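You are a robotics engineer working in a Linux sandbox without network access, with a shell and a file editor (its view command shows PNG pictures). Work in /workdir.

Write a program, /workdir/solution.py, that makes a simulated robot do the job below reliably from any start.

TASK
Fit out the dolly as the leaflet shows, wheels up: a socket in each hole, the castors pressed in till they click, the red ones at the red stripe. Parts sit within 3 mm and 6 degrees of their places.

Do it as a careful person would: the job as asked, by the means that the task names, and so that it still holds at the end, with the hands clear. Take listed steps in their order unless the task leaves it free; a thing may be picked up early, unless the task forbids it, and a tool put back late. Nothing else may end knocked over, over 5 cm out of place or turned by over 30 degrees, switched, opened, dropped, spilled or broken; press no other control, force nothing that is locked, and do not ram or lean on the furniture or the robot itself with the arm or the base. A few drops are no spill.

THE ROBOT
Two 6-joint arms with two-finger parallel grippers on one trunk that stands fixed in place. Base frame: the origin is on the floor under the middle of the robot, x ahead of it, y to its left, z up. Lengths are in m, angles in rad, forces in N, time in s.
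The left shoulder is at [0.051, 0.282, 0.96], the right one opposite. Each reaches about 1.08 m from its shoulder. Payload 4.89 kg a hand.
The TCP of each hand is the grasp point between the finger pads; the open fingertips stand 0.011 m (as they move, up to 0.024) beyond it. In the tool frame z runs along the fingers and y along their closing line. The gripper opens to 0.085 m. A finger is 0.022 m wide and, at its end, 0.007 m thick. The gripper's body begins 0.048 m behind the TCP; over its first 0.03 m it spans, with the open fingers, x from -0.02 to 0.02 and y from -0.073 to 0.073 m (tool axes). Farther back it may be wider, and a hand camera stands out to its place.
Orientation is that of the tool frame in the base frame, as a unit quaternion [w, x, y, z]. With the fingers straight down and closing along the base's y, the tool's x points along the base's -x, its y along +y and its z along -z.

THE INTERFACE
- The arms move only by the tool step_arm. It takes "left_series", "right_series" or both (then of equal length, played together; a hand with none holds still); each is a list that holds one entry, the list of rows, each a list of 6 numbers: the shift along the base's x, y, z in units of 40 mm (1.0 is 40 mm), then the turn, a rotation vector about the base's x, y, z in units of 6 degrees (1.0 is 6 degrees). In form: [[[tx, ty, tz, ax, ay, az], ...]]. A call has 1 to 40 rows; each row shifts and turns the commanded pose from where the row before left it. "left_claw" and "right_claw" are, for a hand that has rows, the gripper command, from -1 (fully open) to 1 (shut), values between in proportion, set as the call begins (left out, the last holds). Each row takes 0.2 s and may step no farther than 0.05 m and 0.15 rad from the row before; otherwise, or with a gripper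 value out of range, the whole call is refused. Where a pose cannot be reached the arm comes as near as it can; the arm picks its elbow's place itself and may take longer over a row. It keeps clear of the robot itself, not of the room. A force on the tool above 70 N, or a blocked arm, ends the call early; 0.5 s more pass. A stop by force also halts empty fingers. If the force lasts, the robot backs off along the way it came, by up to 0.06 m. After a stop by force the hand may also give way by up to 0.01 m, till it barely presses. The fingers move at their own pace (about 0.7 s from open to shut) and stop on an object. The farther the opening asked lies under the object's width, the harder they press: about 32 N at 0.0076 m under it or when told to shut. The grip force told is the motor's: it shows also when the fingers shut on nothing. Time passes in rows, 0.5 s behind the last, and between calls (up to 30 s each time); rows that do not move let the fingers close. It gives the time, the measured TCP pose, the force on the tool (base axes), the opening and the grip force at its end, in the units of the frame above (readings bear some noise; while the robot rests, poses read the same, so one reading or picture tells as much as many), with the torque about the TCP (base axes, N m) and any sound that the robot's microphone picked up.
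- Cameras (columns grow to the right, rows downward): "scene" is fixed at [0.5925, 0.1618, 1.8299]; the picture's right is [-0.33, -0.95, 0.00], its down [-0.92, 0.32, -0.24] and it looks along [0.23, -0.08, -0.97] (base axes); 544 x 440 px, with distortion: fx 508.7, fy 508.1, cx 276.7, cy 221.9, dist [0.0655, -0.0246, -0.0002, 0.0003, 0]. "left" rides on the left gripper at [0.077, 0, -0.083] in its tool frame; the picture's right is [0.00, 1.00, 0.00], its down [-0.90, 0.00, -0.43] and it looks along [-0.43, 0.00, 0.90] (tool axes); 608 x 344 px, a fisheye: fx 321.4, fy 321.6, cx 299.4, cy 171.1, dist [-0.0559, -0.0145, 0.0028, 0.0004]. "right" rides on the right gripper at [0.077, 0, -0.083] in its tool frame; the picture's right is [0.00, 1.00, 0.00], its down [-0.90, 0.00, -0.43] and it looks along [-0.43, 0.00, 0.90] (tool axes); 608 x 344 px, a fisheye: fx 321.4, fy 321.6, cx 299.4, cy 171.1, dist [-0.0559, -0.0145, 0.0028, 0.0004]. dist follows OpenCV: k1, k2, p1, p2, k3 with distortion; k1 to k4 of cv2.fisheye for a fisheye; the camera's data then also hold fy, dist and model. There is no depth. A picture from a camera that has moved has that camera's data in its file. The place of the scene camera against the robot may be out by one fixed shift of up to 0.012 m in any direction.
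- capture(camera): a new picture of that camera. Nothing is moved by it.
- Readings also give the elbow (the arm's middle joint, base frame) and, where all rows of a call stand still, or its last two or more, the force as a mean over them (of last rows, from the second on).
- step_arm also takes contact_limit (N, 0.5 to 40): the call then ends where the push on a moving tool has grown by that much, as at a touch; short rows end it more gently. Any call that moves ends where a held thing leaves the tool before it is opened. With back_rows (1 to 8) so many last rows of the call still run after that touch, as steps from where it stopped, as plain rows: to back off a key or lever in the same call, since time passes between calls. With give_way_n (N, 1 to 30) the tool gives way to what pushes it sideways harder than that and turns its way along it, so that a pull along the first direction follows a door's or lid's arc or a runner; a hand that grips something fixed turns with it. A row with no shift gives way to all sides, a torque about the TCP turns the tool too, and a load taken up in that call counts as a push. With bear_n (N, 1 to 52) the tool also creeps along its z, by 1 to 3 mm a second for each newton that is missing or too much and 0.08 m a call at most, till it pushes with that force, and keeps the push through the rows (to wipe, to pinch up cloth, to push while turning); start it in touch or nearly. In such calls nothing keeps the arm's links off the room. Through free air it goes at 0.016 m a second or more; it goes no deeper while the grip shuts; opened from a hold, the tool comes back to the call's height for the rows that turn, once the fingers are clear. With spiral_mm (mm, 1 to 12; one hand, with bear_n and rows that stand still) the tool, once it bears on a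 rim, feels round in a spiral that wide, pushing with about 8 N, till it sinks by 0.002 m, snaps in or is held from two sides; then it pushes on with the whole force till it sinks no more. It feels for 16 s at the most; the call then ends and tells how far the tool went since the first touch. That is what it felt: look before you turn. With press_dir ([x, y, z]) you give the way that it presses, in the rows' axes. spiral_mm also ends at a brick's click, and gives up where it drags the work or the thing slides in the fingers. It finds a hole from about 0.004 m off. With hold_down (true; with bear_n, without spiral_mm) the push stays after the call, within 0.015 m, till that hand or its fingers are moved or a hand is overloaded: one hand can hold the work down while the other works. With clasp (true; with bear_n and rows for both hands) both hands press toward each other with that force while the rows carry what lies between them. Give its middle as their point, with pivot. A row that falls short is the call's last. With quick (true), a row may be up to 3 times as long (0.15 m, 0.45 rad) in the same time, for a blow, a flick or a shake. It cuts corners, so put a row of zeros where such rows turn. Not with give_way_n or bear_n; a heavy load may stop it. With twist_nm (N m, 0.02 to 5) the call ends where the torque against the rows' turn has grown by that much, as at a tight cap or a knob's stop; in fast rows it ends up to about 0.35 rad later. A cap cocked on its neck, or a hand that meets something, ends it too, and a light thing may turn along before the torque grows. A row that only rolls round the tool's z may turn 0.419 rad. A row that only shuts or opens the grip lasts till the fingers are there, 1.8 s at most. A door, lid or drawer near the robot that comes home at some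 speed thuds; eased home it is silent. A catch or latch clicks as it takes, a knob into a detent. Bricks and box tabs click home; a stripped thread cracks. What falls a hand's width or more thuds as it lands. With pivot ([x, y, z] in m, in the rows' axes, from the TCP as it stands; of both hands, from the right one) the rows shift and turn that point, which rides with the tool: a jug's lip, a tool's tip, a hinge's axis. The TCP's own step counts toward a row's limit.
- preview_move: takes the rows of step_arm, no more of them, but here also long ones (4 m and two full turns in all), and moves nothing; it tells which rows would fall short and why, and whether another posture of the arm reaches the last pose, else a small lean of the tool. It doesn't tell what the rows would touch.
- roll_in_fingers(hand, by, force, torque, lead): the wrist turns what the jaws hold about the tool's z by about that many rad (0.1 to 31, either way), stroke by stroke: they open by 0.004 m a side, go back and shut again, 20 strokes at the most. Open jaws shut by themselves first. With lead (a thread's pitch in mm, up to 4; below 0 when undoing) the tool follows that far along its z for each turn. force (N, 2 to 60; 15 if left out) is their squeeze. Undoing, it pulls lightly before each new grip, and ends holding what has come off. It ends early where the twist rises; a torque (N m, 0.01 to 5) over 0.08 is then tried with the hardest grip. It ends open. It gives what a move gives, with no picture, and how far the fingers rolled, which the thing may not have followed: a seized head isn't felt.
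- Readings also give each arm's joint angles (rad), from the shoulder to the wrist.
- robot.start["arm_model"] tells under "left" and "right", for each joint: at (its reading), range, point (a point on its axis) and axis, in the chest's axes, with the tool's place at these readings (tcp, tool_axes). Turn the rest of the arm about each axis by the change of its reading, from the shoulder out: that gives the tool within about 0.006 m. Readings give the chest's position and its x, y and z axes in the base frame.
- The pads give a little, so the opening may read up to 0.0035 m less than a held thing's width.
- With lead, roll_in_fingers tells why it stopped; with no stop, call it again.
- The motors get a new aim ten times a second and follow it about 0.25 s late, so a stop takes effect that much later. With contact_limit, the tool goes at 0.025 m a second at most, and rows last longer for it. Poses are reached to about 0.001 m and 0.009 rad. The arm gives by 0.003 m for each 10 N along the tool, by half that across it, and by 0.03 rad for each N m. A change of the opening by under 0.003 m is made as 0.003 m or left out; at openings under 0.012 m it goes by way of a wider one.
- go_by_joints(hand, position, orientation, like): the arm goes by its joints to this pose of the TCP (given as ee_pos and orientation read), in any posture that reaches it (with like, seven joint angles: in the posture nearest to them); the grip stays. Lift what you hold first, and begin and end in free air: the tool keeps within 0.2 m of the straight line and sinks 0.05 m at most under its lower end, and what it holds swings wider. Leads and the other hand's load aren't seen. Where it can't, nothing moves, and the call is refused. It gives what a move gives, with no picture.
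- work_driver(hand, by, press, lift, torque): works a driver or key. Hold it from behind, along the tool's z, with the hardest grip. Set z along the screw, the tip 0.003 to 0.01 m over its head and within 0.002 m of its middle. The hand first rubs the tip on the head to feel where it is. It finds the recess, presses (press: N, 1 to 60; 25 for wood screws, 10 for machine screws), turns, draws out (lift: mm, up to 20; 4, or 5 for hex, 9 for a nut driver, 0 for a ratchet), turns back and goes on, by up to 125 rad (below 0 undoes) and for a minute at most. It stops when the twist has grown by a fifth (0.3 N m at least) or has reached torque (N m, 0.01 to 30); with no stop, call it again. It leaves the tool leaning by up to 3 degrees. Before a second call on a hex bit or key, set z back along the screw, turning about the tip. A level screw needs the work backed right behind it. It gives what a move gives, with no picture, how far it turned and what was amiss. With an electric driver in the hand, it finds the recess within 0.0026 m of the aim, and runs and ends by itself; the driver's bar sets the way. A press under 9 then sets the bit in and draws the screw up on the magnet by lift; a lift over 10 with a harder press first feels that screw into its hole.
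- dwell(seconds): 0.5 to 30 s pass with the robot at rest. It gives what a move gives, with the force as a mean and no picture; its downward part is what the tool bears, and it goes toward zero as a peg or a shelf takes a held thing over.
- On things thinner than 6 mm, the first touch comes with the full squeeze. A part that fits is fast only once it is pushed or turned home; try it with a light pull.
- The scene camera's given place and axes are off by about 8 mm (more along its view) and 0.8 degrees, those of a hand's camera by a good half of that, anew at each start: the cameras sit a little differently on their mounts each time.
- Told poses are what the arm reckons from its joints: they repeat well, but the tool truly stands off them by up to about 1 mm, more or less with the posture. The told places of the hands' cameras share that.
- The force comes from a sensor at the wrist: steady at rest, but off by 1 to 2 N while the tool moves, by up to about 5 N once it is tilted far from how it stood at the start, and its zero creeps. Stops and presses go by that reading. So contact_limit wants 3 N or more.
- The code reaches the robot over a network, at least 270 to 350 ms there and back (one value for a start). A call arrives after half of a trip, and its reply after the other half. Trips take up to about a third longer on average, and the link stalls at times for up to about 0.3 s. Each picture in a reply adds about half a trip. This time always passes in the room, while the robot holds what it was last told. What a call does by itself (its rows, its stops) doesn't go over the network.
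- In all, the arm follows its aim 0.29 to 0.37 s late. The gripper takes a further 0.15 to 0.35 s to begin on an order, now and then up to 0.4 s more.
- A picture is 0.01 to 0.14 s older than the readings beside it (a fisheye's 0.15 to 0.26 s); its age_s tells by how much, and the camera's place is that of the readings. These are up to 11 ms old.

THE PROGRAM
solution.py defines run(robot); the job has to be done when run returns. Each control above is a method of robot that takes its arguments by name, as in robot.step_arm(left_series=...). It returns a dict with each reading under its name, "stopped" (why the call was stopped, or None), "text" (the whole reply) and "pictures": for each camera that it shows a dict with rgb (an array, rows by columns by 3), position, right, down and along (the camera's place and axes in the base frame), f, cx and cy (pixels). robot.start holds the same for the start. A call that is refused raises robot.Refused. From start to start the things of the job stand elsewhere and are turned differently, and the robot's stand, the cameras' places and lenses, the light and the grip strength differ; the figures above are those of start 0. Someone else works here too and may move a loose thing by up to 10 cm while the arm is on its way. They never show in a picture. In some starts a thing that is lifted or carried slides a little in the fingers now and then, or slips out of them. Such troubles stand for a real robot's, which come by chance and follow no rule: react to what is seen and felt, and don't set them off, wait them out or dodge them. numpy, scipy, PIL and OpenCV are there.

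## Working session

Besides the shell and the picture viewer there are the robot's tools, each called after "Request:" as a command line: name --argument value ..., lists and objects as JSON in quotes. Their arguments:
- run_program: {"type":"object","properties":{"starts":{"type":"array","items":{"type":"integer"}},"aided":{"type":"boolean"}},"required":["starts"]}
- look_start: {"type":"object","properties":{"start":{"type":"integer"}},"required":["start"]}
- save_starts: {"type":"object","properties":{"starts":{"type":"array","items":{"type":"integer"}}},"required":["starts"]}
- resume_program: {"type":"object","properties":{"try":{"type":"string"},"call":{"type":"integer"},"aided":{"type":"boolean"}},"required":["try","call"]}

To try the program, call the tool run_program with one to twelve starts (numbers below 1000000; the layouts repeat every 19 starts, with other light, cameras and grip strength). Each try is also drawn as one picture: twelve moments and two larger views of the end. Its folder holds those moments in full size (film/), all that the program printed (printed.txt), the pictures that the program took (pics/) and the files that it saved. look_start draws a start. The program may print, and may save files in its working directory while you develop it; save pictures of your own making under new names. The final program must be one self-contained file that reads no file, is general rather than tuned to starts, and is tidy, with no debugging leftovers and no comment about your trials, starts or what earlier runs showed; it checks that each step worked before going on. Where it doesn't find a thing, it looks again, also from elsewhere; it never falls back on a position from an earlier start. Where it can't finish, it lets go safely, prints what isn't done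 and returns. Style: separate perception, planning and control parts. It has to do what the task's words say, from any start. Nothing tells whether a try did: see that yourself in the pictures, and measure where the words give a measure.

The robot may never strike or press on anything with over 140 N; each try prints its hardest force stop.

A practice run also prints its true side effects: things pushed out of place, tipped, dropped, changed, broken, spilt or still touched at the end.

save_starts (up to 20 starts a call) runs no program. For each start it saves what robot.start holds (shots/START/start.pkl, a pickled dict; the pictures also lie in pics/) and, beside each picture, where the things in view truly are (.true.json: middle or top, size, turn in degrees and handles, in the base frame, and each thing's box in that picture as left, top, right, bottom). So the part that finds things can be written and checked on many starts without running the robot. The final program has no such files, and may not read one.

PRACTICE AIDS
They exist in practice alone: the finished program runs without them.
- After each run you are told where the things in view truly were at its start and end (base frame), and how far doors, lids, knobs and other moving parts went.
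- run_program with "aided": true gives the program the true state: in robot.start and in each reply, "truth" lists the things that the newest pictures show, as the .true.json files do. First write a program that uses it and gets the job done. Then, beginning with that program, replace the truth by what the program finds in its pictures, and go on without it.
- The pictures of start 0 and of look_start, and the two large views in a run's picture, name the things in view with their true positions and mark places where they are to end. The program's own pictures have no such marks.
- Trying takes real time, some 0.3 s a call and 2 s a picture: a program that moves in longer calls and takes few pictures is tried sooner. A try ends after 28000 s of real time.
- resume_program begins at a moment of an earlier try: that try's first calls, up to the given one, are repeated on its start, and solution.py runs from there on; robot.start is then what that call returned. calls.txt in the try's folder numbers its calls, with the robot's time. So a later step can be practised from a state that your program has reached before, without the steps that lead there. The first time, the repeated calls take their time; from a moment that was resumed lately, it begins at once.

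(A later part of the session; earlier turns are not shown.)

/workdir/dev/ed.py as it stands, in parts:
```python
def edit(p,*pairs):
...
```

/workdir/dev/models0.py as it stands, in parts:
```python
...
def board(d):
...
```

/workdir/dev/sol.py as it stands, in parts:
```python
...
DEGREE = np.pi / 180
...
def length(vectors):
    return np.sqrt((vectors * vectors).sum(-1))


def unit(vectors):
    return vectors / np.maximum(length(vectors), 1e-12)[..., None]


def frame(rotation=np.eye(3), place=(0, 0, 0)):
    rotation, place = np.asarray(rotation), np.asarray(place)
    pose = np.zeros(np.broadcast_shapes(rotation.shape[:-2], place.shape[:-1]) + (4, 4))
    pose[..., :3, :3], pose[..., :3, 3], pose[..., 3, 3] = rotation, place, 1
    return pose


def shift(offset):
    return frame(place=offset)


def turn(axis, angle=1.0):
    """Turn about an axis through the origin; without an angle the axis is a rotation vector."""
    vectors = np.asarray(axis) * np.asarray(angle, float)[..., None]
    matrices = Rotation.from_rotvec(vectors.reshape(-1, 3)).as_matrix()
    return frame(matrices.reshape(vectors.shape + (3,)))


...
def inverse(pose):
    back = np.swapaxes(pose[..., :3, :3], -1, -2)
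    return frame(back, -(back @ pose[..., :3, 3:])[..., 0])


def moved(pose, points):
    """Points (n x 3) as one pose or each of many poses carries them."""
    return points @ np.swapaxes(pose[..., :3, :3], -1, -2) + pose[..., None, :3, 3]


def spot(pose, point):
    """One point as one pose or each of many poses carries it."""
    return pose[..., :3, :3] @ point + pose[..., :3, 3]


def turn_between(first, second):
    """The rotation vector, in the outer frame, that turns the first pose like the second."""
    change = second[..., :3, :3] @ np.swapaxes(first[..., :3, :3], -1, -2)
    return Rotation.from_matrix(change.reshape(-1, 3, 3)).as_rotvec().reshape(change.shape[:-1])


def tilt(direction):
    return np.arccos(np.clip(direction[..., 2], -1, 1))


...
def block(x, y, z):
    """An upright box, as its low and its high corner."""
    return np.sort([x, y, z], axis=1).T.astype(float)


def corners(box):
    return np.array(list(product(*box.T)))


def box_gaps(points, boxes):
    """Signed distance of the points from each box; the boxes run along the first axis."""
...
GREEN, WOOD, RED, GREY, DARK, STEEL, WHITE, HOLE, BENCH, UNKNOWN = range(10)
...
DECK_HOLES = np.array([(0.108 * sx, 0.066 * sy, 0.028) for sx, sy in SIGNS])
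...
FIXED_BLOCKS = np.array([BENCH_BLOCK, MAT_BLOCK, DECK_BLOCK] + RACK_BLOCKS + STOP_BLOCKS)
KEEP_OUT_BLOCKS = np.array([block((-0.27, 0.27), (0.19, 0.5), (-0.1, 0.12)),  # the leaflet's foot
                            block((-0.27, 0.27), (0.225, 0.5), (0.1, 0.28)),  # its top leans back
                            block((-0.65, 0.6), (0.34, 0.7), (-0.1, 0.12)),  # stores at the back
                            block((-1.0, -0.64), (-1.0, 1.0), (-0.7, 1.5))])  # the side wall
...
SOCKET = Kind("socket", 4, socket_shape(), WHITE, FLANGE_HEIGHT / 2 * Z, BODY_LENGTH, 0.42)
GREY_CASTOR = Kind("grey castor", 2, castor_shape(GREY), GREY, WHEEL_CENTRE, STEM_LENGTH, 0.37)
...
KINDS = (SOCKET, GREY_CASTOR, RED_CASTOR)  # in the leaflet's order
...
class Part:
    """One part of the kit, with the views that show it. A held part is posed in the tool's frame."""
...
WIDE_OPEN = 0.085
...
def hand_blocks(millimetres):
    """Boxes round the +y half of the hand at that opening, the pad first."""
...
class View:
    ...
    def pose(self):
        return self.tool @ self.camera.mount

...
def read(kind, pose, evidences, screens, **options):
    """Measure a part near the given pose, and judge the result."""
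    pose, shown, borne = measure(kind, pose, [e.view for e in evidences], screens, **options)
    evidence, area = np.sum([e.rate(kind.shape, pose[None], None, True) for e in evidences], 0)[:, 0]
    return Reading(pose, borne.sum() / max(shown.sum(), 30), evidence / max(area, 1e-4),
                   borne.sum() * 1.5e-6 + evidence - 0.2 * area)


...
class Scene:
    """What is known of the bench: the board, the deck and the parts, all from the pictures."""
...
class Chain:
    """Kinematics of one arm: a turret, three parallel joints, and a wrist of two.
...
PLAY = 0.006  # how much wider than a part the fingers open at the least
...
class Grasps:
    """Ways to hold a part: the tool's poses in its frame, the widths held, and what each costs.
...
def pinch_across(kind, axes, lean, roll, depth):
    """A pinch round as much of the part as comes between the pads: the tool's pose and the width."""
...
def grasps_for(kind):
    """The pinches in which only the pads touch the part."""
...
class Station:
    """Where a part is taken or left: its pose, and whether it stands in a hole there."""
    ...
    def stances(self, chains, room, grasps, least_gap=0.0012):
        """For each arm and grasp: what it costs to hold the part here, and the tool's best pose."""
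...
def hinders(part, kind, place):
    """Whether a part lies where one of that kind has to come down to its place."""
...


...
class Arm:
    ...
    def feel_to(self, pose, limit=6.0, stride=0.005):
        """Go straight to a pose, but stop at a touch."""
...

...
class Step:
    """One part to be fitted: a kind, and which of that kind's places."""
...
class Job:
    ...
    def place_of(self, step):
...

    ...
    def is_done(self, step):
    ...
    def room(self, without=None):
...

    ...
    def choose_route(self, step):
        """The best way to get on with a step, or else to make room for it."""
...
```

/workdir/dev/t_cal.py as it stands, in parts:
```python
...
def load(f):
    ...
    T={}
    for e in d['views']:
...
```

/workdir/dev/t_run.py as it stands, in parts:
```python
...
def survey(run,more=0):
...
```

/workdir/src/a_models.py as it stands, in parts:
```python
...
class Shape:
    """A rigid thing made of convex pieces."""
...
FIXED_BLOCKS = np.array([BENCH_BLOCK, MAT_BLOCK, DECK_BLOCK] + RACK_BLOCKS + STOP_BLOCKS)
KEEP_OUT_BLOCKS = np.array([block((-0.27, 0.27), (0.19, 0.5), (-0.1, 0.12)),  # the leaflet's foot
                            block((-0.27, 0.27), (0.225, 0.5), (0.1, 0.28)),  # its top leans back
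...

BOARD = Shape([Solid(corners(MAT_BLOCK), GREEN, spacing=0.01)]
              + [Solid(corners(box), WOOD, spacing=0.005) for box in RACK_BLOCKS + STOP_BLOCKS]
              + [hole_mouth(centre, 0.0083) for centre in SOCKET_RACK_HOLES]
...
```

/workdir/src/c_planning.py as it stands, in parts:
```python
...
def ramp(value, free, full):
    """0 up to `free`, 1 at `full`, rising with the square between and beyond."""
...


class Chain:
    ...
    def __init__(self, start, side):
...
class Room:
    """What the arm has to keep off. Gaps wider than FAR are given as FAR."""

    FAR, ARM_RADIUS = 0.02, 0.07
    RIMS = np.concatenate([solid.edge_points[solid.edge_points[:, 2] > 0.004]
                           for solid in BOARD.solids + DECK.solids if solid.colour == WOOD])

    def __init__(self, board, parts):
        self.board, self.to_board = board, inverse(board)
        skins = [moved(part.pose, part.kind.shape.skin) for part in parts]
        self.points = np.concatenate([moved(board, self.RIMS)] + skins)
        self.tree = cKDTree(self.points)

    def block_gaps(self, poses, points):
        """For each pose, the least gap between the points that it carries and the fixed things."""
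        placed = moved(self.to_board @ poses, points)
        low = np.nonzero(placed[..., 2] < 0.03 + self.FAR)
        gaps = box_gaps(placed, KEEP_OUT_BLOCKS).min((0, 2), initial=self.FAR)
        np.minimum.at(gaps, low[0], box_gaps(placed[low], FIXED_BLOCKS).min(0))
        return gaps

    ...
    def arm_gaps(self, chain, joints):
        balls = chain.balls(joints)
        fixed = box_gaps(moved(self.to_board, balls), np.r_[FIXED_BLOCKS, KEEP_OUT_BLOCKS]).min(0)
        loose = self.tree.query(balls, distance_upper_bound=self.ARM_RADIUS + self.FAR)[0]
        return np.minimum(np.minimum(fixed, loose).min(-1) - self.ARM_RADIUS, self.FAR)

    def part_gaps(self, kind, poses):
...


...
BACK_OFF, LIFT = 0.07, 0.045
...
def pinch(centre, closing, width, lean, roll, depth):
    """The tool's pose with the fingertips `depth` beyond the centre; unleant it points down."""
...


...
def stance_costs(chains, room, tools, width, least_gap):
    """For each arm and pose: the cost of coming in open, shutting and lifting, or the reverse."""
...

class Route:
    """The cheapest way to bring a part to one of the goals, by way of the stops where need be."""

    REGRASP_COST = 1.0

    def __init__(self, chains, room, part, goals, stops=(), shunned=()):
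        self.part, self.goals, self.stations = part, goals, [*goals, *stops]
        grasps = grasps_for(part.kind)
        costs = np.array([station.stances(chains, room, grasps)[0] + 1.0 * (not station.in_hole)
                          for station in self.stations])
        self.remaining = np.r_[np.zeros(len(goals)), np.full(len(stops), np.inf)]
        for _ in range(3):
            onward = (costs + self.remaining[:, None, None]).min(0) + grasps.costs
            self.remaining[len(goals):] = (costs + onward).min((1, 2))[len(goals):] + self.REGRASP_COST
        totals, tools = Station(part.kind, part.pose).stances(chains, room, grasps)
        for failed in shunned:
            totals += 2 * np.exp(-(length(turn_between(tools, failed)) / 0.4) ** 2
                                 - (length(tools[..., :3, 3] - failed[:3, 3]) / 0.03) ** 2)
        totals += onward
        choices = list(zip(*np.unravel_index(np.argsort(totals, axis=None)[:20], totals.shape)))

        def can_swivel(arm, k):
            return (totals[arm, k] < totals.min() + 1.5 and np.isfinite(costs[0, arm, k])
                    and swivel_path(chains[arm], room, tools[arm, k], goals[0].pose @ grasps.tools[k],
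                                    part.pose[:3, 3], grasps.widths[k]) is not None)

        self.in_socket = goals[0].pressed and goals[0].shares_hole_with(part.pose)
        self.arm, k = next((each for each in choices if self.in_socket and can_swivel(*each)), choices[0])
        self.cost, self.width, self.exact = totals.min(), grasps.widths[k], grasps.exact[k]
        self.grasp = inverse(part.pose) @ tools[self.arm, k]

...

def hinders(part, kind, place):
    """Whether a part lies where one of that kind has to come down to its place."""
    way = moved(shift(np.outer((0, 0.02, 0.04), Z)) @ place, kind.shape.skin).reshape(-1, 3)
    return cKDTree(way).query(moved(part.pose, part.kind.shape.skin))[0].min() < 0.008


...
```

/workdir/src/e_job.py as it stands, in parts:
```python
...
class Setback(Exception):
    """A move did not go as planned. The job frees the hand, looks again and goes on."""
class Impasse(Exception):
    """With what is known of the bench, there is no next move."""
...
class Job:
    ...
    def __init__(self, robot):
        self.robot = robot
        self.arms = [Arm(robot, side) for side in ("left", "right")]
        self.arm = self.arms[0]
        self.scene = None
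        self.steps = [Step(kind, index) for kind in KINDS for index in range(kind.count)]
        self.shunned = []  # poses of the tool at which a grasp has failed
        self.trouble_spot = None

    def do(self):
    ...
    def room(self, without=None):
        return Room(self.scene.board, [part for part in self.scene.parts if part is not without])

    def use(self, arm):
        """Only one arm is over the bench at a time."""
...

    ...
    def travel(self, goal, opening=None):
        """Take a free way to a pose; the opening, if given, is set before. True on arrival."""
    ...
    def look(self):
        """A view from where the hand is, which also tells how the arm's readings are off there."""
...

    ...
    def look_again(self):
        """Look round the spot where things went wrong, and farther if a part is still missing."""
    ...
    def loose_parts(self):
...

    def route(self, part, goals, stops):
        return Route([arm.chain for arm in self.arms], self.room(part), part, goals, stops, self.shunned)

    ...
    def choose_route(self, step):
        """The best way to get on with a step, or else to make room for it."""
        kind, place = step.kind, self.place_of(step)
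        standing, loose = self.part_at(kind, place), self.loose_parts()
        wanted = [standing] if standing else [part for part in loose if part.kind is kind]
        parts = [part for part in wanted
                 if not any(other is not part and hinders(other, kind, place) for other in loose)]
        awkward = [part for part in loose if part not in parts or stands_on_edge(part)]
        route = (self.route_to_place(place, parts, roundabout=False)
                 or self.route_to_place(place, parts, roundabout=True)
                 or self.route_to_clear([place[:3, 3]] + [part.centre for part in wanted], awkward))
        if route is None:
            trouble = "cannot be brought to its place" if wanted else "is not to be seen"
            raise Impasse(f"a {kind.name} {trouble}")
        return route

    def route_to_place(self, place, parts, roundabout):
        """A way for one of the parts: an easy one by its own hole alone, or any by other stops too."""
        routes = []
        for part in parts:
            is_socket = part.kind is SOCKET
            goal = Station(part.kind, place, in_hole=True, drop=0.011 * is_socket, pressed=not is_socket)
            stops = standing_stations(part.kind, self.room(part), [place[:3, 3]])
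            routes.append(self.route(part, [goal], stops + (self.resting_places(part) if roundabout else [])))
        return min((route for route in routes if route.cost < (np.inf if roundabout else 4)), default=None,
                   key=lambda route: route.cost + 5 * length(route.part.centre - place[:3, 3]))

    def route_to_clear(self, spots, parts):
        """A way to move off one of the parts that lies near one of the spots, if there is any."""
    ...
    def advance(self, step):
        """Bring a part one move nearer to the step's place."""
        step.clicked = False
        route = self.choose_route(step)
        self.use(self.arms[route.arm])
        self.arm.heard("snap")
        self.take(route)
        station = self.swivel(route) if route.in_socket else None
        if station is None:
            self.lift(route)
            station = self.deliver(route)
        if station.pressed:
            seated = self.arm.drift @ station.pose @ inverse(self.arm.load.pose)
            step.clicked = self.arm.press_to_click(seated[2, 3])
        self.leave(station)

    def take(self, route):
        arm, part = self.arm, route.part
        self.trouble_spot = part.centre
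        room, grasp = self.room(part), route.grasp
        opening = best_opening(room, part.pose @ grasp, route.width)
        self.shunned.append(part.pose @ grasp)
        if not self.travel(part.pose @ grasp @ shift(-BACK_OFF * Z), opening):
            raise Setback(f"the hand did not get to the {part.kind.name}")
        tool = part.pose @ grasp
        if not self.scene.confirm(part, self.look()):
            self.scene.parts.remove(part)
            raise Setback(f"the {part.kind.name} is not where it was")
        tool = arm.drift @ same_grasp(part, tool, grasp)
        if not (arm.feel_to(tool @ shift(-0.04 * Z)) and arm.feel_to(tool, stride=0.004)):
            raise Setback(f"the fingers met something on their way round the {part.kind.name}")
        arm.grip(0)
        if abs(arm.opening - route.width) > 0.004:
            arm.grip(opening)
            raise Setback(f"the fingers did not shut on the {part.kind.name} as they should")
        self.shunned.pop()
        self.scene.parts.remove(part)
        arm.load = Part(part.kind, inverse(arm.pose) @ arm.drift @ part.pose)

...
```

View /workdir/runs/028_start153/film/11_1138s.png

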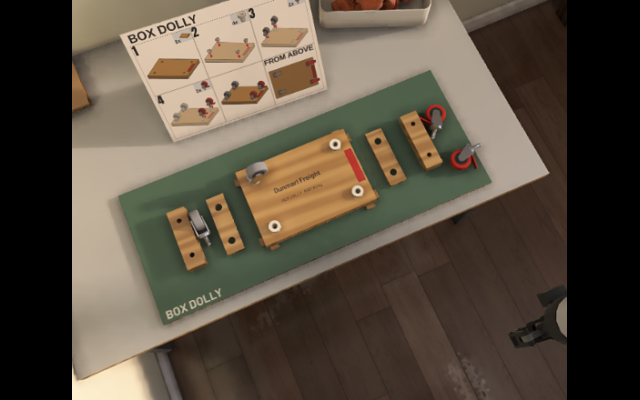

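```bash
cd /workdir/dev && cat > t_drop.py <<'E'
# samples resting poses of dropped parts with a small rigid-body model built from my own shapes
from t_col import *
import mujoco
def model(kind):
    g=''.join('<geom type="box" pos="%f %f %f" size="%f %f %f"/>'%(*b.mean(0),*(b[1]-b[0])/2) for b in FIXED_BLOCKS)
    g+=''.join('<geom type="cylinder" pos="%f %f %f" size="0.014 0.0045"/>'%(*h[:2],h[2]+.0045) for h in DECK_HOLES if kind is not SOCKET)
    g+='<geom type="box" pos="0 0.33 0.05" size="0.22 0.1 0.07"/>'
    sol=[s for s in kind.shape.solids if s.colour!=HOLE]
    meshes=''.join('<mesh name="m%d" vertex="%s"/>'%(i,' '.join('%f'%v for v in s.corners.ravel())) for i,s in enumerate(sol))
    body=''.join('<geom type="mesh" mesh="m%d" density="%d"/>'%(i,4000 if s.colour==STEEL else 100 if s.colour==DARK else 1200) for i,s in enumerate(sol))
    return mujoco.MjModel.from_xml_string('<mujoco><option timestep="0.001" cone="elliptic"/><default><geom friction="0.6 0.005 0.0003" condim="6" solref="0.004 1"/></default><asset>%s</asset><worldbody>%s<body><freejoint/>%s</body></worldbody></mujoco>'%(meshes,g,body))
def drop(m,pose,vel=np.zeros(3)):
    d=mujoco.MjData(m); d.qpos[:3]=pose[:3,3]; d.qpos[3:]=np.roll(Rotation.from_matrix(pose[:3,:3]).as_quat(),1); d.qvel[:3]=vel
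    for k in range(40):
        mujoco.mj_step(m,d,100)
        if d.qpos[2]<-.2 or (k>3 and np.abs(d.qvel[:3]).max()<1e-3 and np.abs(d.qvel[3:]).max()<.03): break
    return frame(Rotation.from_quat(np.roll(d.qpos[3:],-1)).as_matrix(),d.qpos[:3].copy())
if __name__=='__main__':
    R=np.random.default_rng(1); out=[]
    for kind in KINDS:
        m=model(kind); t=time.time(); fell=0
        for i in range(300):
            side=R.choice([-1,1]) if kind is SOCKET else -1 if kind is GREY_CASTOR else 1
            x,y=side*R.uniform(.1,.28 if kind is SOCKET else .38),R.uniform(-.11,.11)
            p=turn(Z,R.uniform(0,7))@turn(X,R.choice([0,90,-90,R.uniform(-90,90)])*DEGREE)@turn(Z,0 if R.random()<.7 else R.uniform(0,7))@shift(-kind.shape.middle)
            p=shift((x,y,0))@p; p=shift((0.03+R.uniform(.012,.04)-moved(p,kind.shape.skin)[:,2].min())*Z)@p
            q=drop(m,p,np.r_[R.normal(size=2)*.05,0])
            if q[2,3]<-.1: fell+=1
            else: out.append((kind.name,q))
        print(kind.name,'fell',fell,time.time()-t)
    pickle.dump(out,open('rests.pkl','wb'))
E
python t_drop.py
```

```text
socket fell 6 2.196552038192749
grey castor fell 3 2.629415988922119
red castor fell 2 2.57812762260437
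```

```bash
cd /workdir/dev && cat > t_rest.py <<'E'
# how many dropped parts have a route to their place
from t_col import *
from multiprocessing import Pool
K={k.name:k for k in KINDS}
s,d,cams,V,T=load('/workdir/runs/010_start72/survey.pkl'); chains=[Chain(d['start'],h) for h in ('left','right')]
RESTS=pickle.load(open('rests.pkl','rb'))
class A: pass
def job(i):
    name,q=RESTS[i]; kind=K[name]; R=np.random.default_rng(i); B=shift((*DECKS[R.integers(19)],0.752))@turn(Z,-np.pi/2)
    J=Job.__new__(Job); J.scene=S=Scene(B,B); J.arms=[A(),A()]
    for a,c in zip(J.arms,chains): a.chain=c
    J.steps=[Step(k,j) for k in KINDS for j in range(k.count)]; J.shunned=[]; J.nudges=0
    part=Part(kind,B@q); first=[j for j,x in enumerate(J.steps) if x.kind is kind][0]; n=first+R.integers(kind.count)
    for x in J.steps[:n]:
        p=Part(x.kind,J.place_of(x))
        if x.kind is not SOCKET and hinders(part,x.kind,p.pose) or kind is SOCKET and hinders(part,x.kind,p.pose): break
        S.parts.append(p); x.clicked=True
    S.parts.append(part)
    return J,part,next(x for x in J.steps if not J.is_done(x))
def one(i):
    J,part,step=job(i)
    try: r=J.choose_route(step); cost=r.cost
    except Impasse: cost=np.inf
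    G=grasps_for(part.kind); c,_=Station(part.kind,part.pose).stances(chains,J.room(part),G)
    return i,cost,np.isfinite(c).any(0).sum()
if __name__=='__main__':
    idx=list(range(0,len(RESTS),int(sys.argv[1])))
    with Pool(2) as P: res=P.map(one,idx,4)
    pickle.dump(res,open('rest_res.pkl','wb'))
    for k in KINDS:
        r=[x for x in res if RESTS[x[0]][0]==k.name]; bad=[x for x in r if not np.isfinite(x[1])]
        print(k.name,len(r),'no route',len(bad),'no grasp',sum(x[2]==0 for x in bad))
        print('   ',' '.join('%d(%d,%d,%d|%d)'%(i,*spot(RESTS[i][1],k.centre)*1000,n) for i,_,n in bad))
E
export OMP_NUM_THREADS=1 OPENBLAS_NUM_THREADS=1; time python t_rest.py 1
```

```text
Still running in the background as job /tmp/bash_jobs.1000/dc927baf90fb (pid 8671).
```

```bash
cat /tmp/bash_jobs.1000/dc927baf90fb/std*
```

```text
real	14m23.425s
user	27m59.594s
sys	0m20.100s
socket 294 no route 7 no grasp 7
    16(122,136,14|0) 109(273,-32,14|0) 123(32,115,14|0) 148(136,214,2|0) 170(314,84,14|0) 245(160,-27,14|0) 254(159,40,14|0)
grey castor 297 no route 8 no grasp 8
    328(-80,209,13|0) 339(-163,14,24|0) 380(-324,125,24|0) 429(-318,106,22|0) 538(-175,81,17|0) 552(-351,11,24|0) 558(-119,204,13|0) 581(-170,105,17|0)
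red castor 298 no route 11 no grasp 11
    631(192,182,12|0) 637(58,128,22|0) 650(51,207,12|0) 692(93,194,6|0) 712(35,171,17|0) 746(135,182,12|0) 762(114,135,24|0) 779(166,106,22|0) 793(257,33,26|0) 853(360,4,24|0) 887(361,-11,24|0)
```

```bash
cd /workdir && rm -rf dev/src_ctx7 && cp -r src dev/src_ctx7 && python - <<'E'
import sys; sys.path.insert(0,'dev')
from ed import edit
edit('src/c_planning.py',
('''    """What the arm has to keep off. Gaps wider than FAR are given as FAR."""
''','''    """What the arm has to keep off. Gaps wider than FAR are given as FAR.

    The blocks to keep out of are generous, and do not hold round the spots where parts have lain.
    """
'''),
('''    def __init__(self, board, parts):
        self.board, self.to_board = board, inverse(board)
''','''    def __init__(self, board, parts, part_spots):
        self.board, self.to_board = board, inverse(board)
        self.part_spots = [place for place in moved(self.to_board, part_spots)
                           if box_gaps(place[None], KEEP_OUT_BLOCKS).min() < 0.045]
'''),
('''        gaps = box_gaps(placed, KEEP_OUT_BLOCKS).min((0, 2), initial=self.FAR)
''','''        gaps = box_gaps(placed, KEEP_OUT_BLOCKS).min(0)
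        for place in self.part_spots:
            gaps = np.maximum(gaps, 0.05 - length((placed - place)[..., :2]))
        gaps = gaps.min(1, initial=self.FAR)
'''),
('''        for failed in shunned:
            totals += 2 * np.exp(-(length(turn_between(tools, failed)) / 0.4) ** 2
                                 - (length(tools[..., :3, 3] - failed[:3, 3]) / 0.03) ** 2)
        totals += onward
''','''        totals += onward + shunning(tools, shunned)
'''),
('''class Route:
''','''def shunning(tools, shunned):
    """The cost of each of the tool's poses for being like those that have failed."""
    return sum(2 * np.exp(-(length(turn_between(tools, failed)) / 0.4) ** 2
                          - (length(tools[..., :3, 3] - failed[:3, 3]) / 0.03) ** 2) for failed in shunned)


class Route:
'''),
('''def hinders(part, kind, place):
''','''def is_stuck(chains, room, part):
    """Whether a part lies in a spot that leaves no room for any grasp."""
    return np.isinf(Station(part.kind, part.pose).stances(chains, room, grasps_for(part.kind))[0]).all()


def ways_out(room, part):
    """Level shifts that would slide a part to a roomier spot on the mat, best first: (cost, shift)."""
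    ways = np.array([reach * (room.board @ turn(Z, angle * DEGREE))[:3, 0]
                     for reach, angle in product((0.03, 0.06, 0.09, 0.12), range(0, 360, 15))])
    slid = shift(np.linspace(0.1 * ways, ways, 10, axis=1) + 0.002 * Z) @ part.pose
    gaps = np.array([room.part_gaps(part.kind, poses).min() for poses in slid])
    x, y, _ = moved(room.to_board, part.centre + ways).T
    costs = (ramp(-gaps, 0, 0.005) + ramp(-room.tree.query(part.centre + ways)[0], -0.05, -0.025)
             + ramp(np.abs(x), 0.38, 0.42) + ramp(np.abs(y - 0.01), 0.1, 0.15) + length(ways) / 0.1)
    return [(costs[k], ways[k]) for k in np.argsort(costs) if gaps[k] > -0.01]


def find_nudge(chains, room, full_room, part, shunned):
    """The best push of the shut fingers along a way out: (arm, the tool's first pose, shift), or None.

    The full room is the one that holds the part itself.
    """
    middle, skin = spot(part.pose, part.kind.shape.middle), moved(part.pose, part.kind.shape.skin)
    best, least = None, np.inf
    for cost, way in ways_out(room, part)[:24]:
        ahead, aside = unit(way), np.cross(Z, unit(way))
        for rise in np.arange(0.004, np.ptp(skin[:, 2]) - 0.006, 0.008):
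            level = skin[:, 2].min() + rise
            met = skin[(np.abs((skin - middle) @ aside) < 0.012) & (skin[:, 2] > level + 0.003)]
            if cost + rise / 0.02 > least or not len(met):
                break
            tip = np.r_[middle[:2], level] + (((met - middle) @ ahead).min() - 0.022) * ahead
            tools = np.array([pinch(tip, closing, 0, lean, roll, 0) for closing, lean, roll
                              in product((ahead, aside), (0, 20, -20, 40, -40), (0, 180))])
            stroke = way + 0.012 * ahead
            costs = np.max([stance_costs(chains, full_room, tools, 0, 0.0015)]
                           + [stance_costs(chains, room, shift(share * stroke) @ tools, 0, 0.0015)
                              for share in np.linspace(0.2, 1, 5)], 0)
            costs += cost + rise / 0.02 + tilt(-tools[:, :3, 2]) + shunning(tools, shunned)
            if costs.min() < least:
                arm, k = np.unravel_index(costs.argmin(), costs.shape)
                best, least = (arm, tools[k], stroke), costs.min()
    return best


def hinders(part, kind, place):
'''))
edit('src/e_job.py',
('''        self.trouble_spot = None
''','''        self.part_spots = np.zeros((0, 3))  # where parts have been seen to lie
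        self.trouble_spot = None
'''),
('''        self.arm = self.arms[0]
''','''        self.arm, self.chains = self.arms[0], [arm.chain for arm in self.arms]
'''),
('''        return Room(self.scene.board, [part for part in self.scene.parts if part is not without])
''','''        parts = [part for part in self.scene.parts if part is not without]
        return Room(self.scene.board, parts, self.part_spots)
'''),
('''Route([arm.chain for arm in self.arms], self''','''Route(self.chains, self'''),
('''        """The best way to get on with a step, or else to make room for it."""
''','''        """The best way to get on with a step, or else to make room for it; None if there is none."""
'''),
('''        parts = [part for part in wanted
                 if not any(''','''        if not wanted:
            raise Impasse(f"a {kind.name} is not to be seen")
        self.part_spots = np.unique(np.r_[self.part_spots, [part.centre for part in loose]], axis=0)
        parts = [part for part in wanted
                 if not any('''),
(('''        route = (self.route_to_place(place, parts, roundabout=False)''','''    def route_to_place('''),
'''        return (self.route_to_place(place, parts, roundabout=False)
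                or self.route_to_place(place, parts, roundabout=True)
                or self.route_to_clear([place[:3, 3]] + [part.centre for part in wanted], awkward))

'''),
('''        route = self.choose_route(step)
''','''        route = self.choose_route(step)
        if route is None:
            return self.dislodge(step)
'''),
('''    def take(self, route):
''','''    def choose_nudge(self, step):
        """A part that is stuck, of the step's kind if there is one, and how to push it."""
        for part in sorted(self.loose_parts(), key=lambda part: part.kind is not step.kind):
            if is_stuck(self.chains, self.room(part), part):
                nudge = find_nudge(self.chains, self.room(part), self.room(), part, self.shunned)
                if nudge is not None:
                    return part, *nudge
        raise Impasse(f"a {step.kind.name} cannot be brought to its place")

    def dislodge(self, step):
        """Push a part gently out of a spot that is too narrow for a grasp, and see where it ends."""
        part, index, tool, stroke = self.choose_nudge(step)
        arm = self.arms[index]
        self.use(arm)
        self.trouble_spot = part.centre + stroke / 2
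        self.shunned.append(tool)
        if not self.travel(tool @ shift(-BACK_OFF * Z), opening=0):
            raise Setback(f"the hand did not get to the {part.kind.name}")
        self.look()
        if arm.feel_to(arm.drift @ tool, stride=0.004):
            arm.feel_to(shift(stroke) @ arm.pose, 8)
            arm.push(-0.006 * unit(stroke))
        arm.feel_to(arm.pose @ shift(-BACK_OFF * Z), 10)
        self.look_again()

    def take(self, route):
'''))
E
cat dev/ed.py; sed -n '/def choose_route/,/def route_to_place/p' src/e_job.py; ./build.sh dev/hook.py
cd dev && python - <<'E'
import re
s=open('t_rest.py').read()
s=s.replace("J.nudges=0","J.chains=chains; J.part_spots=np.zeros((0,3))").replace("try: r=J.choose_route(step); cost=r.cost\n    except Impasse: cost=np.inf","r=J.choose_route(step); cost=r.cost if r else np.inf")
open('t_rest.py','w').write(s)
E
cat > t_nudge.py <<'E'
# plays the planned nudges in my own rigid-body model
from t_rest import *
import mujoco, t_drop
def push(J,part,tool,stroke):
    kind=part.kind; back=inverse(J.scene.board); tool=back@tool; stroke=back[:3,:3]@stroke; pose=back@part.pose
    g=''.join('<geom type="box" contype="1" conaffinity="0" pos="%f %f %f" size="%f %f %f"/>'%(*b.mean(0),*(b[1]-b[0])/2) for b in [*FIXED_BLOCKS,block((-.22,.22),(.23,.4),(-.02,.12))])
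    for p in J.scene.parts:
        if p is not part: g+='<geom type="cylinder" contype="1" conaffinity="0" pos="%f %f %f" size="0.015 %f"/>'%(*(back@p.pose)[:3,3]+[0,0,.0045 if p.kind is SOCKET else .03],.0045 if p.kind is SOCKET else .03)
    sol=[s for s in kind.shape.solids if s.colour!=HOLE]
    meshes=''.join('<mesh name="m%d" vertex="%s"/>'%(i,' '.join('%f'%v for v in s.corners.ravel())) for i,s in enumerate(sol))
    body=''.join('<geom type="mesh" mesh="m%d" density="%d"/>'%(i,4000 if s.colour==STEEL else 100 if s.colour==DARK else 1200) for i,s in enumerate(sol))
    hand=''.join('<geom type="box" contype="1" conaffinity="0" friction="1" mass="0.1" pos="%f %f %f" size="%f %f %f"/>'%(*b.mean(0)*(1,sg,1),*(b[1]-b[0])/2) for b in hand_blocks(0)[:4] for sg in (1,-1))
    q=np.roll(Rotation.from_matrix(tool[:3,:3]).as_quat(),1)
    js=''.join('<joint name="j%d" type="slide" axis="%d %d %d" damping="100"/>'%(i,*a) for i,a in enumerate(np.eye(3)))
    m=mujoco.MjModel.from_xml_string('<mujoco><option timestep="0.001" cone="elliptic" integrator="implicitfast"/><default><geom friction="0.6 0.005 0.0003" condim="6" solref="0.004 1"/></default><asset>%s</asset><worldbody>%s<body><freejoint/>%s</body><body gravcomp="1" pos="%f %f %f">%s<body gravcomp="1" quat="%f %f %f %f">%s</body></body></worldbody><actuator>%s</actuator></mujoco>'%(meshes,g,body,*tool[:3,3],js,*q,hand,''.join('<position joint="j%d" kp="3000"/>'%i for i in range(3))))
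    d=mujoco.MjData(m); d.qpos[:3]=pose[:3,3]; d.qpos[3:7]=np.roll(Rotation.from_matrix(pose[:3,:3]).as_quat(),1); n=int(length(stroke)/.0005); jam=False
    for k in range(n):
        d.ctrl[:]=stroke*(k+1)/n; mujoco.mj_step(m,d,20)
        if length(d.actuator_force)>11: jam=True; break
    for off,n in ((-0.006*unit(stroke),12),(-0.07*tool[:3,2],100),(0*Z,60)):
        for k in range(n): d.ctrl[:]+=off/n; mujoco.mj_step(m,d,20)
    return J.scene.board@frame(Rotation.from_quat(np.roll(d.qpos[3:7],-1)).as_matrix(),d.qpos[:3].copy()),jam
def free(i):
    J,part,step=job(i); out='%d %s '%(i,part.kind.name[0]); L=lambda:'(%d,%d,%d)'%tuple(spot(inverse(J.scene.board),part.centre)*1000)
    for k in range(5):
        out+=L()
        if part.pose[2,3]<.6: return out+' FELL'
        if J.choose_route(step): return out+' ok'
        t=time.time()
        try: _,a,tool,stroke=J.choose_nudge(step)
        except Impasse: return out+' NONE'
        J.shunned.append(tool); t=time.time()-t; part.pose,jam=push(J,part,tool,stroke)
        out+=' >(%d,%d) l%d %.0fs%s '%(*(inverse(J.scene.board)[:2,:3]@stroke*1000),tilt(-tool[:3,2])/DEGREE,t,' jam'*jam)
    return out+' STILL'
if __name__=='__main__':
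    idx=[int(a) for a in sys.argv[1:]] or [i for i,c,n in pickle.load(open('rest_res.pkl','rb')) if not np.isfinite(c)]
    with Pool(2) as P: print('\n'.join(P.map(free,idx,1)))
E
export OMP_NUM_THREADS=1 OPENBLAS_NUM_THREADS=1; time python t_nudge.py
```

```text
def edit(p,*pairs):
    s=open(p).read()
    for a,b in pairs:
        if isinstance(a,tuple):
            i=s.index(a[0]); j=s.index(a[1],i) if a[1] else len(s); s=s[:i]+b+s[j:]
        else:
            assert s.count(a)==1,(p,a,s.count(a)); s=s.replace(a,b)
    open(p,'w').write(s)
    def choose_route(self, step):
        """The best way to get on with a step, or else to make room for it; None if there is none."""
        kind, place = step.kind, self.place_of(step)
        standing, loose = self.part_at(kind, place), self.loose_parts()
        wanted = [standing] if standing else [part for part in loose if part.kind is kind]
        if not wanted:
            raise Impasse(f"a {kind.name} is not to be seen")
        self.part_spots = np.unique(np.r_[self.part_spots, [part.centre for part in loose]], axis=0)
        parts = [part for part in wanted
                 if not any(other is not part and hinders(other, kind, place) for other in loose)]
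        awkward = [part for part in loose if part not in parts or stands_on_edge(part)]
        return (self.route_to_place(place, parts, roundabout=False)
                or self.route_to_place(place, parts, roundabout=True)
                or self.route_to_clear([place[:3, 3]] + [part.centre for part in wanted], awkward))

    def route_to_place(self, place, parts, roundabout):
16 s (122,136,14) >(-40,-10) l39 1s (105,137,14) >(-40,-10) l39 1s (87,137,14) NONE
109 s (273,-32,14) >(0,41) l0 1s (272,-2,14) >(0,41) l0 1s (272,30,14) NONE
123 s (32,115,14) NONE
148 s (136,214,2) NONE
170 s (314,84,14) NONE
245 s (160,-27,14) >(0,41) l39 1s jam (159,-7,14) >(0,-41) l39 1s (159,-37,14) ok
254 s (159,40,14) >(0,102) l39 1s jam (159,45,14) ok
328 g (-80,209,13) NONE
339 g (-163,14,24) >(0,41) l0 1s (-163,42,24) >(0,102) l20 1s jam (-164,62,24) >(0,72) l20 1s jam (-166,67,24) >(0,72) l20 1s jam (-169,69,24) ok
380 g (-324,125,24) >(41,0) l20 1s (-295,123,24) ok
429 g (-318,106,22) >(41,0) l20 2s (-304,109,16) ok
538 g (-175,81,17) >(0,41) l0 1s (-175,107,17) ok
552 g (-351,11,24) >(-36,20) l0 2s (-368,21,24) ok
558 g (-119,204,13) NONE
581 g (-170,105,17) >(-20,36) l39 1s (-178,122,16) ok
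631 r (192,182,12) NONE
637 r (58,128,22) >(29,29) l39 2s (68,137,19) >(-41,0) l20 1s (39,146,17) ok
650 r (51,207,12) NONE
692 r (93,194,6) NONE
712 r (35,171,17) NONE
746 r (135,182,12) NONE
762 r (114,135,24) >(-36,20) l39 1s (90,147,24) >(-40,-10) l39 1s (58,143,24) ok
779 r (166,106,22) >(-10,40) l0 1s (151,131,16) ok
793 r (257,33,26) >(0,72) l20 1s (255,80,24) ok
853 r (360,4,24) >(10,40) l0 1s (364,33,24) >(10,40) l0 1s (364,60,24) ok
887 r (361,-11,24) >(10,40) l0 1s (358,13,24) >(21,36) l0 1s (370,36,24) ok
real	3m46.356s
user	7m19.178s
sys	0m0.478s
```

```bash
cd /workdir/dev && cat > t_x.py <<'E'
from t_rest import *
import sol
def mk(kind,P):
    tools,widths=map(np.array,zip(*P)); return Grasps(tools,widths,np.zeros(len(P)),np.zeros(len(P),bool))
def slanted(kind,middle,sides,slants,asides,leans,depths):
    for slant,aside,side,lean,roll,depth in product(slants,asides,sides,leans,(0,180),depths):
        axes=shift(middle)@turn(Y,slant*DEGREE)@shift(aside*X)@turn(X,side*DEGREE)
        t,w=pinch_across(kind,axes,lean,roll,depth)
        if w<WIDE_OPEN-PLAY: yield t,w
print([len(grasps_for(k).tools) for k in KINDS])
G=mk(SOCKET,list(slanted(SOCKET,-0.005*Z,(90,),range(-90,90,15),(-.005,.005),(-30,0,30),(0.002,))))
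for i in (16,109,123,170,245,254):
    J,part,step=job(i); L=inverse(J.scene.board)@part.pose
    c,_=Station(SOCKET,part.pose).stances(chains,J.room(part),G)
    c2,_=Station(SOCKET,part.pose).stances(chains,J.room(part),grasps_for(SOCKET),least_gap=0.0002)
    print(i,(L[:3,3]*1000).round(),L[:3,2].round(2),np.isfinite(c).any(0).sum(),np.isfinite(c2).any(0).sum(),J.scene.board[:2,3])
K0=KEEP_OUT_BLOCKS.copy()
for i in (148,328,558,631,650,692,712,746):
    J,part,step=job(i); J.choose_route(step); out=[]
    for y0,y1 in ((.19,.225),(.21,.24),(.23,.26),(.3,.3)):
        KEEP_OUT_BLOCKS[0,0,1]=y0; KEEP_OUT_BLOCKS[1,0,1]=y1
        c,_=Station(part.kind,part.pose).stances(chains,J.room(part),grasps_for(part.kind)); out.append(np.isfinite(c).any(0).sum())
    KEEP_OUT_BLOCKS[:]=K0
    print(i,(spot(inverse(J.scene.board),part.centre)*1000).round(),J.scene.board[:2,3],np.array(out))
E
python t_x.py
```

```text
[402, 1097, 889]
16 [122. 132.  13.] [-0.    0.95  0.3 ] 0 0 [0.91 0.1 ]
109 [274. -28.  13.] [-0.17 -0.94  0.3 ] 2 0 [0.91 0.1 ]
123 [ 37. 114.  13.] [-0.9   0.32  0.3 ] 0 0 [0.85 0.1 ]
170 [310.  84.  13.] [0.9  0.31 0.3 ] 1 0 [0.85 0.  ]
245 [159. -32.  13.] [0.35 0.89 0.3 ] 4 0 [0.81 0.05]
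254 [158.  44.  13.] [ 0.3 -0.9  0.3] 0 0 [0.81 0.1 ]
148 [136. 215.   3.] [ 0.91 -0.05] [0 0 0 0]
328 [-81. 210.  14.] [0.81 0.1 ] [0 0 3 4]
558 [-119.  205.   14.] [0.81 0.05] [0 0 4 4]
631 [193. 183.  13.] [0.81 0.  ] [ 0  5 13 14]
650 [ 51. 208.  13.] [0.81 0.05] [0 0 1 1]
692 [ 94. 194.   6.] [ 0.81 -0.05] [0 0 4 6]
712 [ 35. 172.  17.] [0.85 0.05] [0 0 0 0]
746 [136. 183.  12.] [ 0.81 -0.05] [ 0  5  8 10]
```

```bash
cd /workdir && python - <<'E'
import sys; sys.path.insert(0,'dev')
from ed import edit
edit('src/c_planning.py',
('''    """What the arm has to keep off. Gaps wider than FAR are given as FAR.

    The blocks to keep out of are generous, and do not hold round the spots where parts have lain.
    """
''','''    """What the arm has to keep off. Gaps wider than FAR are given as FAR."""
'''),
(('''    def __init__(self, board, parts, part_spots):''','''        skins = [moved('''),
'''    def __init__(self, board, parts, leaflet_depth):
        self.board, self.to_board = board, inverse(board)
        self.keep_out = np.r_[LEAFLET_BLOCKS + leaflet_depth * Y, SURROUNDING_BLOCKS]
'''),
(('''        gaps = box_gaps(placed, KEEP_OUT_BLOCKS).min(0)
''','''        np.minimum.at(gaps, low[0]'''),
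'''        gaps = box_gaps(placed, self.keep_out).min((0, 2), initial=self.FAR)
'''),
('np.r_[FIXED_BLOCKS, KEEP_OUT_BLOCKS]','np.r_[FIXED_BLOCKS, self.keep_out]'),
(('def ways_out(room, part):','def hinders('),
'''def ways_out(chains, room, part):
    """Level shifts that would slide a part to a roomier spot on the mat, best first: (cost, shift)."""
    ways = np.array([reach * (room.board @ turn(Z, angle * DEGREE))[:3, 0]
                     for reach, angle in product((0.035, 0.07, 0.11, 0.15), range(0, 360, 15))])
    slid = shift(np.linspace(0.1 * ways, ways, 10, axis=1) + 0.001 * Z) @ part.pose
    gaps = np.array([room.part_gaps(part.kind, poses).min() for poses in slid])
    x, y, _ = moved(room.to_board, part.centre + ways).T
    costs = (ramp(-gaps, 0, 0.004) + ramp(-room.tree.query(part.centre + ways)[0], -0.05, -0.02)
             + ramp(np.abs(x), 0.38, 0.42) + ramp(np.abs(y - 0.02), 0.12, 0.16) + length(ways) / 0.1)
    options = [(costs[k] + 3 * is_stuck(chains, room, Part(part.kind, slid[k, -1])), ways[k])
               for k in np.argsort(costs)[:24] if gaps[k] > -0.01]
    return sorted(options, key=lambda option: option[0])


def poses_behind(part, ahead):
    """Poses of the shut hand from which it would meet a part, moving level in that direction."""
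    middle, skin = spot(part.pose, part.kind.shape.middle), moved(part.pose, part.kind.shape.skin)
    across = np.cross(Z, ahead)
    for level, aside in product(skin[:, 2].min() + np.arange(0.005, 0.04, 0.01), (0, 0.007, -0.007)):
        tip = np.r_[middle[:2], level] + aside * across
        met = skin[(np.abs((skin - tip) @ across) < 0.01) & (skin[:, 2] > level + 0.005)]
        if len(met):
            tip += (((met - tip) @ ahead).min() - 0.022) * ahead
            for closing, lean, roll in product((ahead, across), (0, 20, -20, 40, -40), (0, 180)):
                yield pinch(tip, closing, 0, lean, roll, 0), 50 * (level - skin[:, 2].min() + abs(aside))


def find_nudge(chains, room, full_room, part, shunned):
    """The best push along a way out: (arm, the tool's first pose, its stroke), or None.

    The full room is the one that holds the part itself.
    """
    best, least = None, np.inf
    for cost, way in ways_out(chains, room, part):
        if cost > least:
            break
        tools, costs = map(np.array, zip(*poses_behind(part, unit(way))))
        stroke = way + 0.012 * unit(way)
        costs = cost + costs + tilt(-tools[:, :3, 2]) + shunning(tools, shunned) + np.max(
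            [stance_costs(chains, room if share else full_room, shift(share * stroke) @ tools, 0, 0.001)
             for share in np.linspace(0, 1, 7)], 0)
        if costs.min() < least:
            arm, k = np.unravel_index(costs.argmin(), costs.shape)
            best, least = (arm, tools[k], stroke), costs.min()
    return best


def leaflet_depth(board, part):
    """How far behind its nearest likely place the leaflet must stand, for a part to lie where it does."""
    x, y, _ = moved(inverse(board) @ part.pose, part.kind.shape.skin).T
    return min((y - LEAFLET_BLOCKS[0, 0, 1])[np.abs(x) < 0.2].max(initial=0), 0.05)


'''))
edit('src/a_models.py',
(('KEEP_OUT_BLOCKS = np.array(','\nBOARD = Shape('),
'''LEAFLET_BLOCKS = np.array([block((-0.27, 0.27), (0.19, 0.5), (-0.1, 0.12)),  # at its nearest
                           block((-0.27, 0.27), (0.225, 0.5), (0.1, 0.28))])  # its top leans back
SURROUNDING_BLOCKS = np.array([block((-0.65, 0.6), (0.34, 0.7), (-0.1, 0.12)),  # stores at the back
                               block((-1.0, -0.64), (-1.0, 1.0), (-0.7, 1.5))])  # the side wall
'''))
edit('src/e_job.py',
('''        self.part_spots = np.zeros((0, 3))  # where parts have been seen to lie
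''','''        self.leaflet_depth = 0.0
'''),
('''        return Room(self.scene.board, parts, self.part_spots)
''','''        return Room(self.scene.board, parts, self.leaflet_depth)
'''),
('''        self.part_spots = np.unique(np.r_[self.part_spots, [part.centre for part in loose]], axis=0)
''','''        self.leaflet_depth = max(self.leaflet_depth, *(leaflet_depth(self.scene.board, p) for p in wanted))
'''))
E
grep -n KEEP_OUT src/*.py; ./build.sh dev/hook.py; cd dev; sed -i 's/J.part_spots=np.zeros((0,3))/J.leaflet_depth=0/' t_rest.py; export OMP_NUM_THREADS=1 OPENBLAS_NUM_THREADS=1; time python t_nudge.py
```

```text
16 s (122,136,14) >(-45,-12) l39 2s (91,135,14) NONE
109 s (273,-32,14) >(0,-82) l0 3s (272,-105,14) ok
123 s (32,115,14) >(47,0) l20 3s (70,117,14) NONE
148 s (136,214,2) NONE
170 s (314,84,14) >(82,0) l0 3s (385,92,14) ok
245 s (160,-27,14) >(12,45) l39 3s (162,1,14) ok
254 s (159,40,14) >(0,122) l20 3s jam (159,46,14) ok
328 g (-80,209,13) ok
339 g (-163,14,24) >(-12,45) l0 3s (-170,51,24) ok
380 g (-324,125,24) >(-71,-41) l20 1s jam (-347,113,25) >(82,0) l20 1s (-284,119,24) ok
429 g (-318,106,22) >(-45,-12) l20 1s (-365,96,26) NONE
538 g (-175,81,17) >(0,47) l20 3s (-172,112,17) ok
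552 g (-351,11,24) >(0,122) l20 2s (-365,113,24) ok
558 g (-119,204,13) >(47,0) l20 3s (-83,211,12) >(-45,-12) l39 2s (-113,205,12) >(45,-12) l19 1s (-78,203,12) >(-47,0) l20 2s (-101,208,12) >(45,-12) l19 2s  STILL
581 g (-170,105,17) >(-23,40) l39 1s (-180,128,15) ok
631 r (192,182,12) ok
637 r (58,128,22) >(122,0) l39 2s (136,129,16) ok
650 r (51,207,12) ok
692 r (93,194,6) ok
712 r (35,171,17) >(-40,-23) l39 2s (25,185,8) >(40,23) l39 1s (47,201,4) NONE
746 r (135,182,12) ok
762 r (114,135,24) >(-45,12) l39 2s (89,143,24) ok
779 r (166,106,22) >(0,47) l0 2s (168,125,19) ok
793 r (257,33,26) >(0,82) l20 1s (262,93,24) ok
853 r (360,4,24) >(12,45) l0 2s (364,37,24) >(12,45) l0 3s (362,68,24) ok
887 r (361,-11,24) >(12,-45) l0 2s (374,-43,24) ok
real	3m29.730s
user	6m46.626s
sys	0m1.662s
```

```bash
cd /workdir && python - <<'E'
import sys; sys.path.insert(0,'dev')
from ed import edit
edit('src/c_planning.py',
(('def is_stuck(','def ways_out('),
'''def tightness(chains, room, part):
    """1 if a part lies in a spot that leaves no room for any grasp; toward 0 the more there are."""
    costs = Station(part.kind, part.pose).stances(chains, room, grasps_for(part.kind))[0]
    return 1 / (1 + np.isfinite(costs).sum() / 6)


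'''),
('3 * is_stuck(chains','4 * tightness(chains'))
edit('src/e_job.py',
(('    def choose_nudge(','        raise Impasse(f"a {step.kind.name} cannot be brought'),
'''    def choose_nudge(self, step):
        """A part that may hold up the step, the one in the tightest spot first, and how to push it."""
        place = self.place_of(step)[:3, 3]
        parts = [part for part in self.loose_parts()
                 if part.kind is step.kind or length(part.centre - place) < 0.1]
        for part in sorted(parts, key=lambda part: -tightness(self.chains, self.room(part), part)):
            nudge = find_nudge(self.chains, self.room(part), self.room(), part, self.shunned)
            if nudge is not None:
                return part, *nudge
'''))
E
./build.sh dev/hook.py; cd dev; export OMP_NUM_THREADS=1 OPENBLAS_NUM_THREADS=1; time python t_nudge.py
```

```text
16 s (122,136,14) >(-45,-12) l39 2s (91,135,14) NONE
109 s (273,-32,14) >(0,-82) l0 3s (272,-105,14) ok
123 s (32,115,14) >(47,0) l20 3s (70,117,14) NONE
148 s (136,214,2) NONE
170 s (314,84,14) >(82,0) l0 3s (385,92,14) ok
245 s (160,-27,14) >(12,45) l39 3s (162,1,14) ok
254 s (159,40,14) >(0,122) l20 3s jam (159,46,14) ok
328 g (-80,209,13) ok
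339 g (-163,14,24) >(-31,117) l0 2s (-188,124,25) ok
380 g (-324,125,24) >(-71,-41) l20 2s jam (-347,113,25) >(82,0) l20 2s (-284,119,24) ok
429 g (-318,106,22) >(47,0) l20 2s (-294,110,16) ok
538 g (-175,81,17) >(0,47) l20 3s (-172,112,17) ok
552 g (-351,11,24) >(-31,-117) l19 2s (-357,-73,25) ok
558 g (-119,204,13) >(47,0) l20 2s (-83,211,12) >(-45,-12) l39 2s (-113,205,12) >(45,-12) l19 2s (-78,203,12) >(-47,0) l20 2s (-101,208,12) >(45,-12) l19 2s  STILL
581 g (-170,105,17) >(-23,40) l39 2s (-180,128,15) ok
631 r (192,182,12) ok
637 r (58,128,22) >(162,0) l39 2s (139,129,15) ok
650 r (51,207,12) ok
692 r (93,194,6) ok
712 r (35,171,17) >(-40,-23) l39 2s (25,185,8) >(40,23) l39 1s (47,201,4) NONE
746 r (135,182,12) ok
762 r (114,135,24) >(79,-21) l19 2s (181,129,24) ok
779 r (166,106,22) >(-23,40) l0 2s (154,132,16) ok
793 r (257,33,26) >(0,82) l20 2s (262,93,24) ok
853 r (360,4,24) >(21,-79) l0 2s (380,-63,24) ok
887 r (361,-11,24) >(21,-79) l0 2s (385,-70,24) ok
real	3m14.737s
user	6m19.805s
sys	0m1.423s
```

```bash
cd /workdir/dev && cat > t_x.py <<'E'
from t_nudge import *
for i in (16,123):
    J,part,step=job(i); _,a,tool,stroke=J.choose_nudge(step); part.pose,_=push(J,part,tool,stroke); room=J.room(part); full=J.room(); back=inverse(J.scene.board)
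    print((back@part.pose)[:3,2:].T, tightness(chains,room,part), part in J.loose_parts(), len(J.scene.parts))
    for cost,way in ways_out(chains,room,part)[:12]:
        tools,costs=map(np.array,zip(*poses_behind(part,unit(way))))
        c=[stance_costs(chains,room if s else full,shift(s*(way+.012*unit(way)))@tools,0,.001) for s in np.linspace(0,1,7)]
        print('%.1f'%cost,(back[:3,:3]@way*1000).round(),len(tools),np.array([np.isfinite(x).any(0).sum() for x in c]),np.isfinite(np.max(c,0)).sum())
E
python t_x.py
```

```text
[[-0.3   0.91  0.3 ]
 [ 0.09  0.13  0.01]] 1.0 True 3
1.8 [110.   0.   0.] 120 [2 0 0 0 2 4 6] 0
2.4 [70.  0.  0.] 120 [2 0 0 0 0 0 2] 0
2.8 [-68.  18.   0.] 120 [0 0 0 2 3 3 3] 0
3.0 [68. 18.  0.] 120 [0 0 0 0 1 2 3] 0
3.3 [-106.   28.    0.] 120 [0 0 2 3 3 3 3] 0
3.3 [106.  28.   0.] 120 [0 0 0 1 3 3 3] 0
3.7 [-110.    0.    0.] 120 [0 0 0 2 2 2 2] 0
3.8 [-34.   9.   0.] 120 [0 0 0 0 0 2 2] 0
3.9 [30. 17.  0.] 120 [0 0 0 0 0 2 4] 0
4.5 [-30.  18.   0.] 120 [0 0 0 2 2 4 4] 0
4.5 [-35.   0.   0.] 120 [0 0 0 0 0 0 0] 0
4.6 [34.  9.  0.] 120 [0 0 0 0 0 0 1] 0
[[-0.95 -0.09  0.3 ]
 [ 0.07  0.12  0.01]] 1.0 True 3
1.1 [-17.  30.   0.] 120 [0 0 0 0 4 6 8] 0
1.2 [-25.  25.   0.] 120 [0 0 0 0 4 8 8] 0
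1.2 [-30.  18.   0.] 120 [ 0  0  0  0  6  6 10] 0
1.2 [18. 30.  0.] 120 [0 0 0 0 0 2 2] 0
1.3 [ 9. 34.  0.] 120 [0 0 0 0 0 1 0] 0
1.3 [-9. 34.  0.] 120 [0 0 0 0 2 6 8] 0
1.4 [110.   0.   0.] 120 [ 6  2  0  0  0  2 18] 0
1.5 [106.  28.   0.] 120 [0 0 2 2 2 5 5] 0
1.5 [ 0. 35.  0.] 120 [0 0 0 0 0 2 6] 0
1.7 [150.   0.   0.] 120 [ 6  0  0  0  6 18 18] 0
1.7 [-68.  18.   0.] 120 [0 0 1 2 4 7 7] 0
1.7 [25. 25.  0.] 120 [0 0 0 0 0 0 4] 0
```

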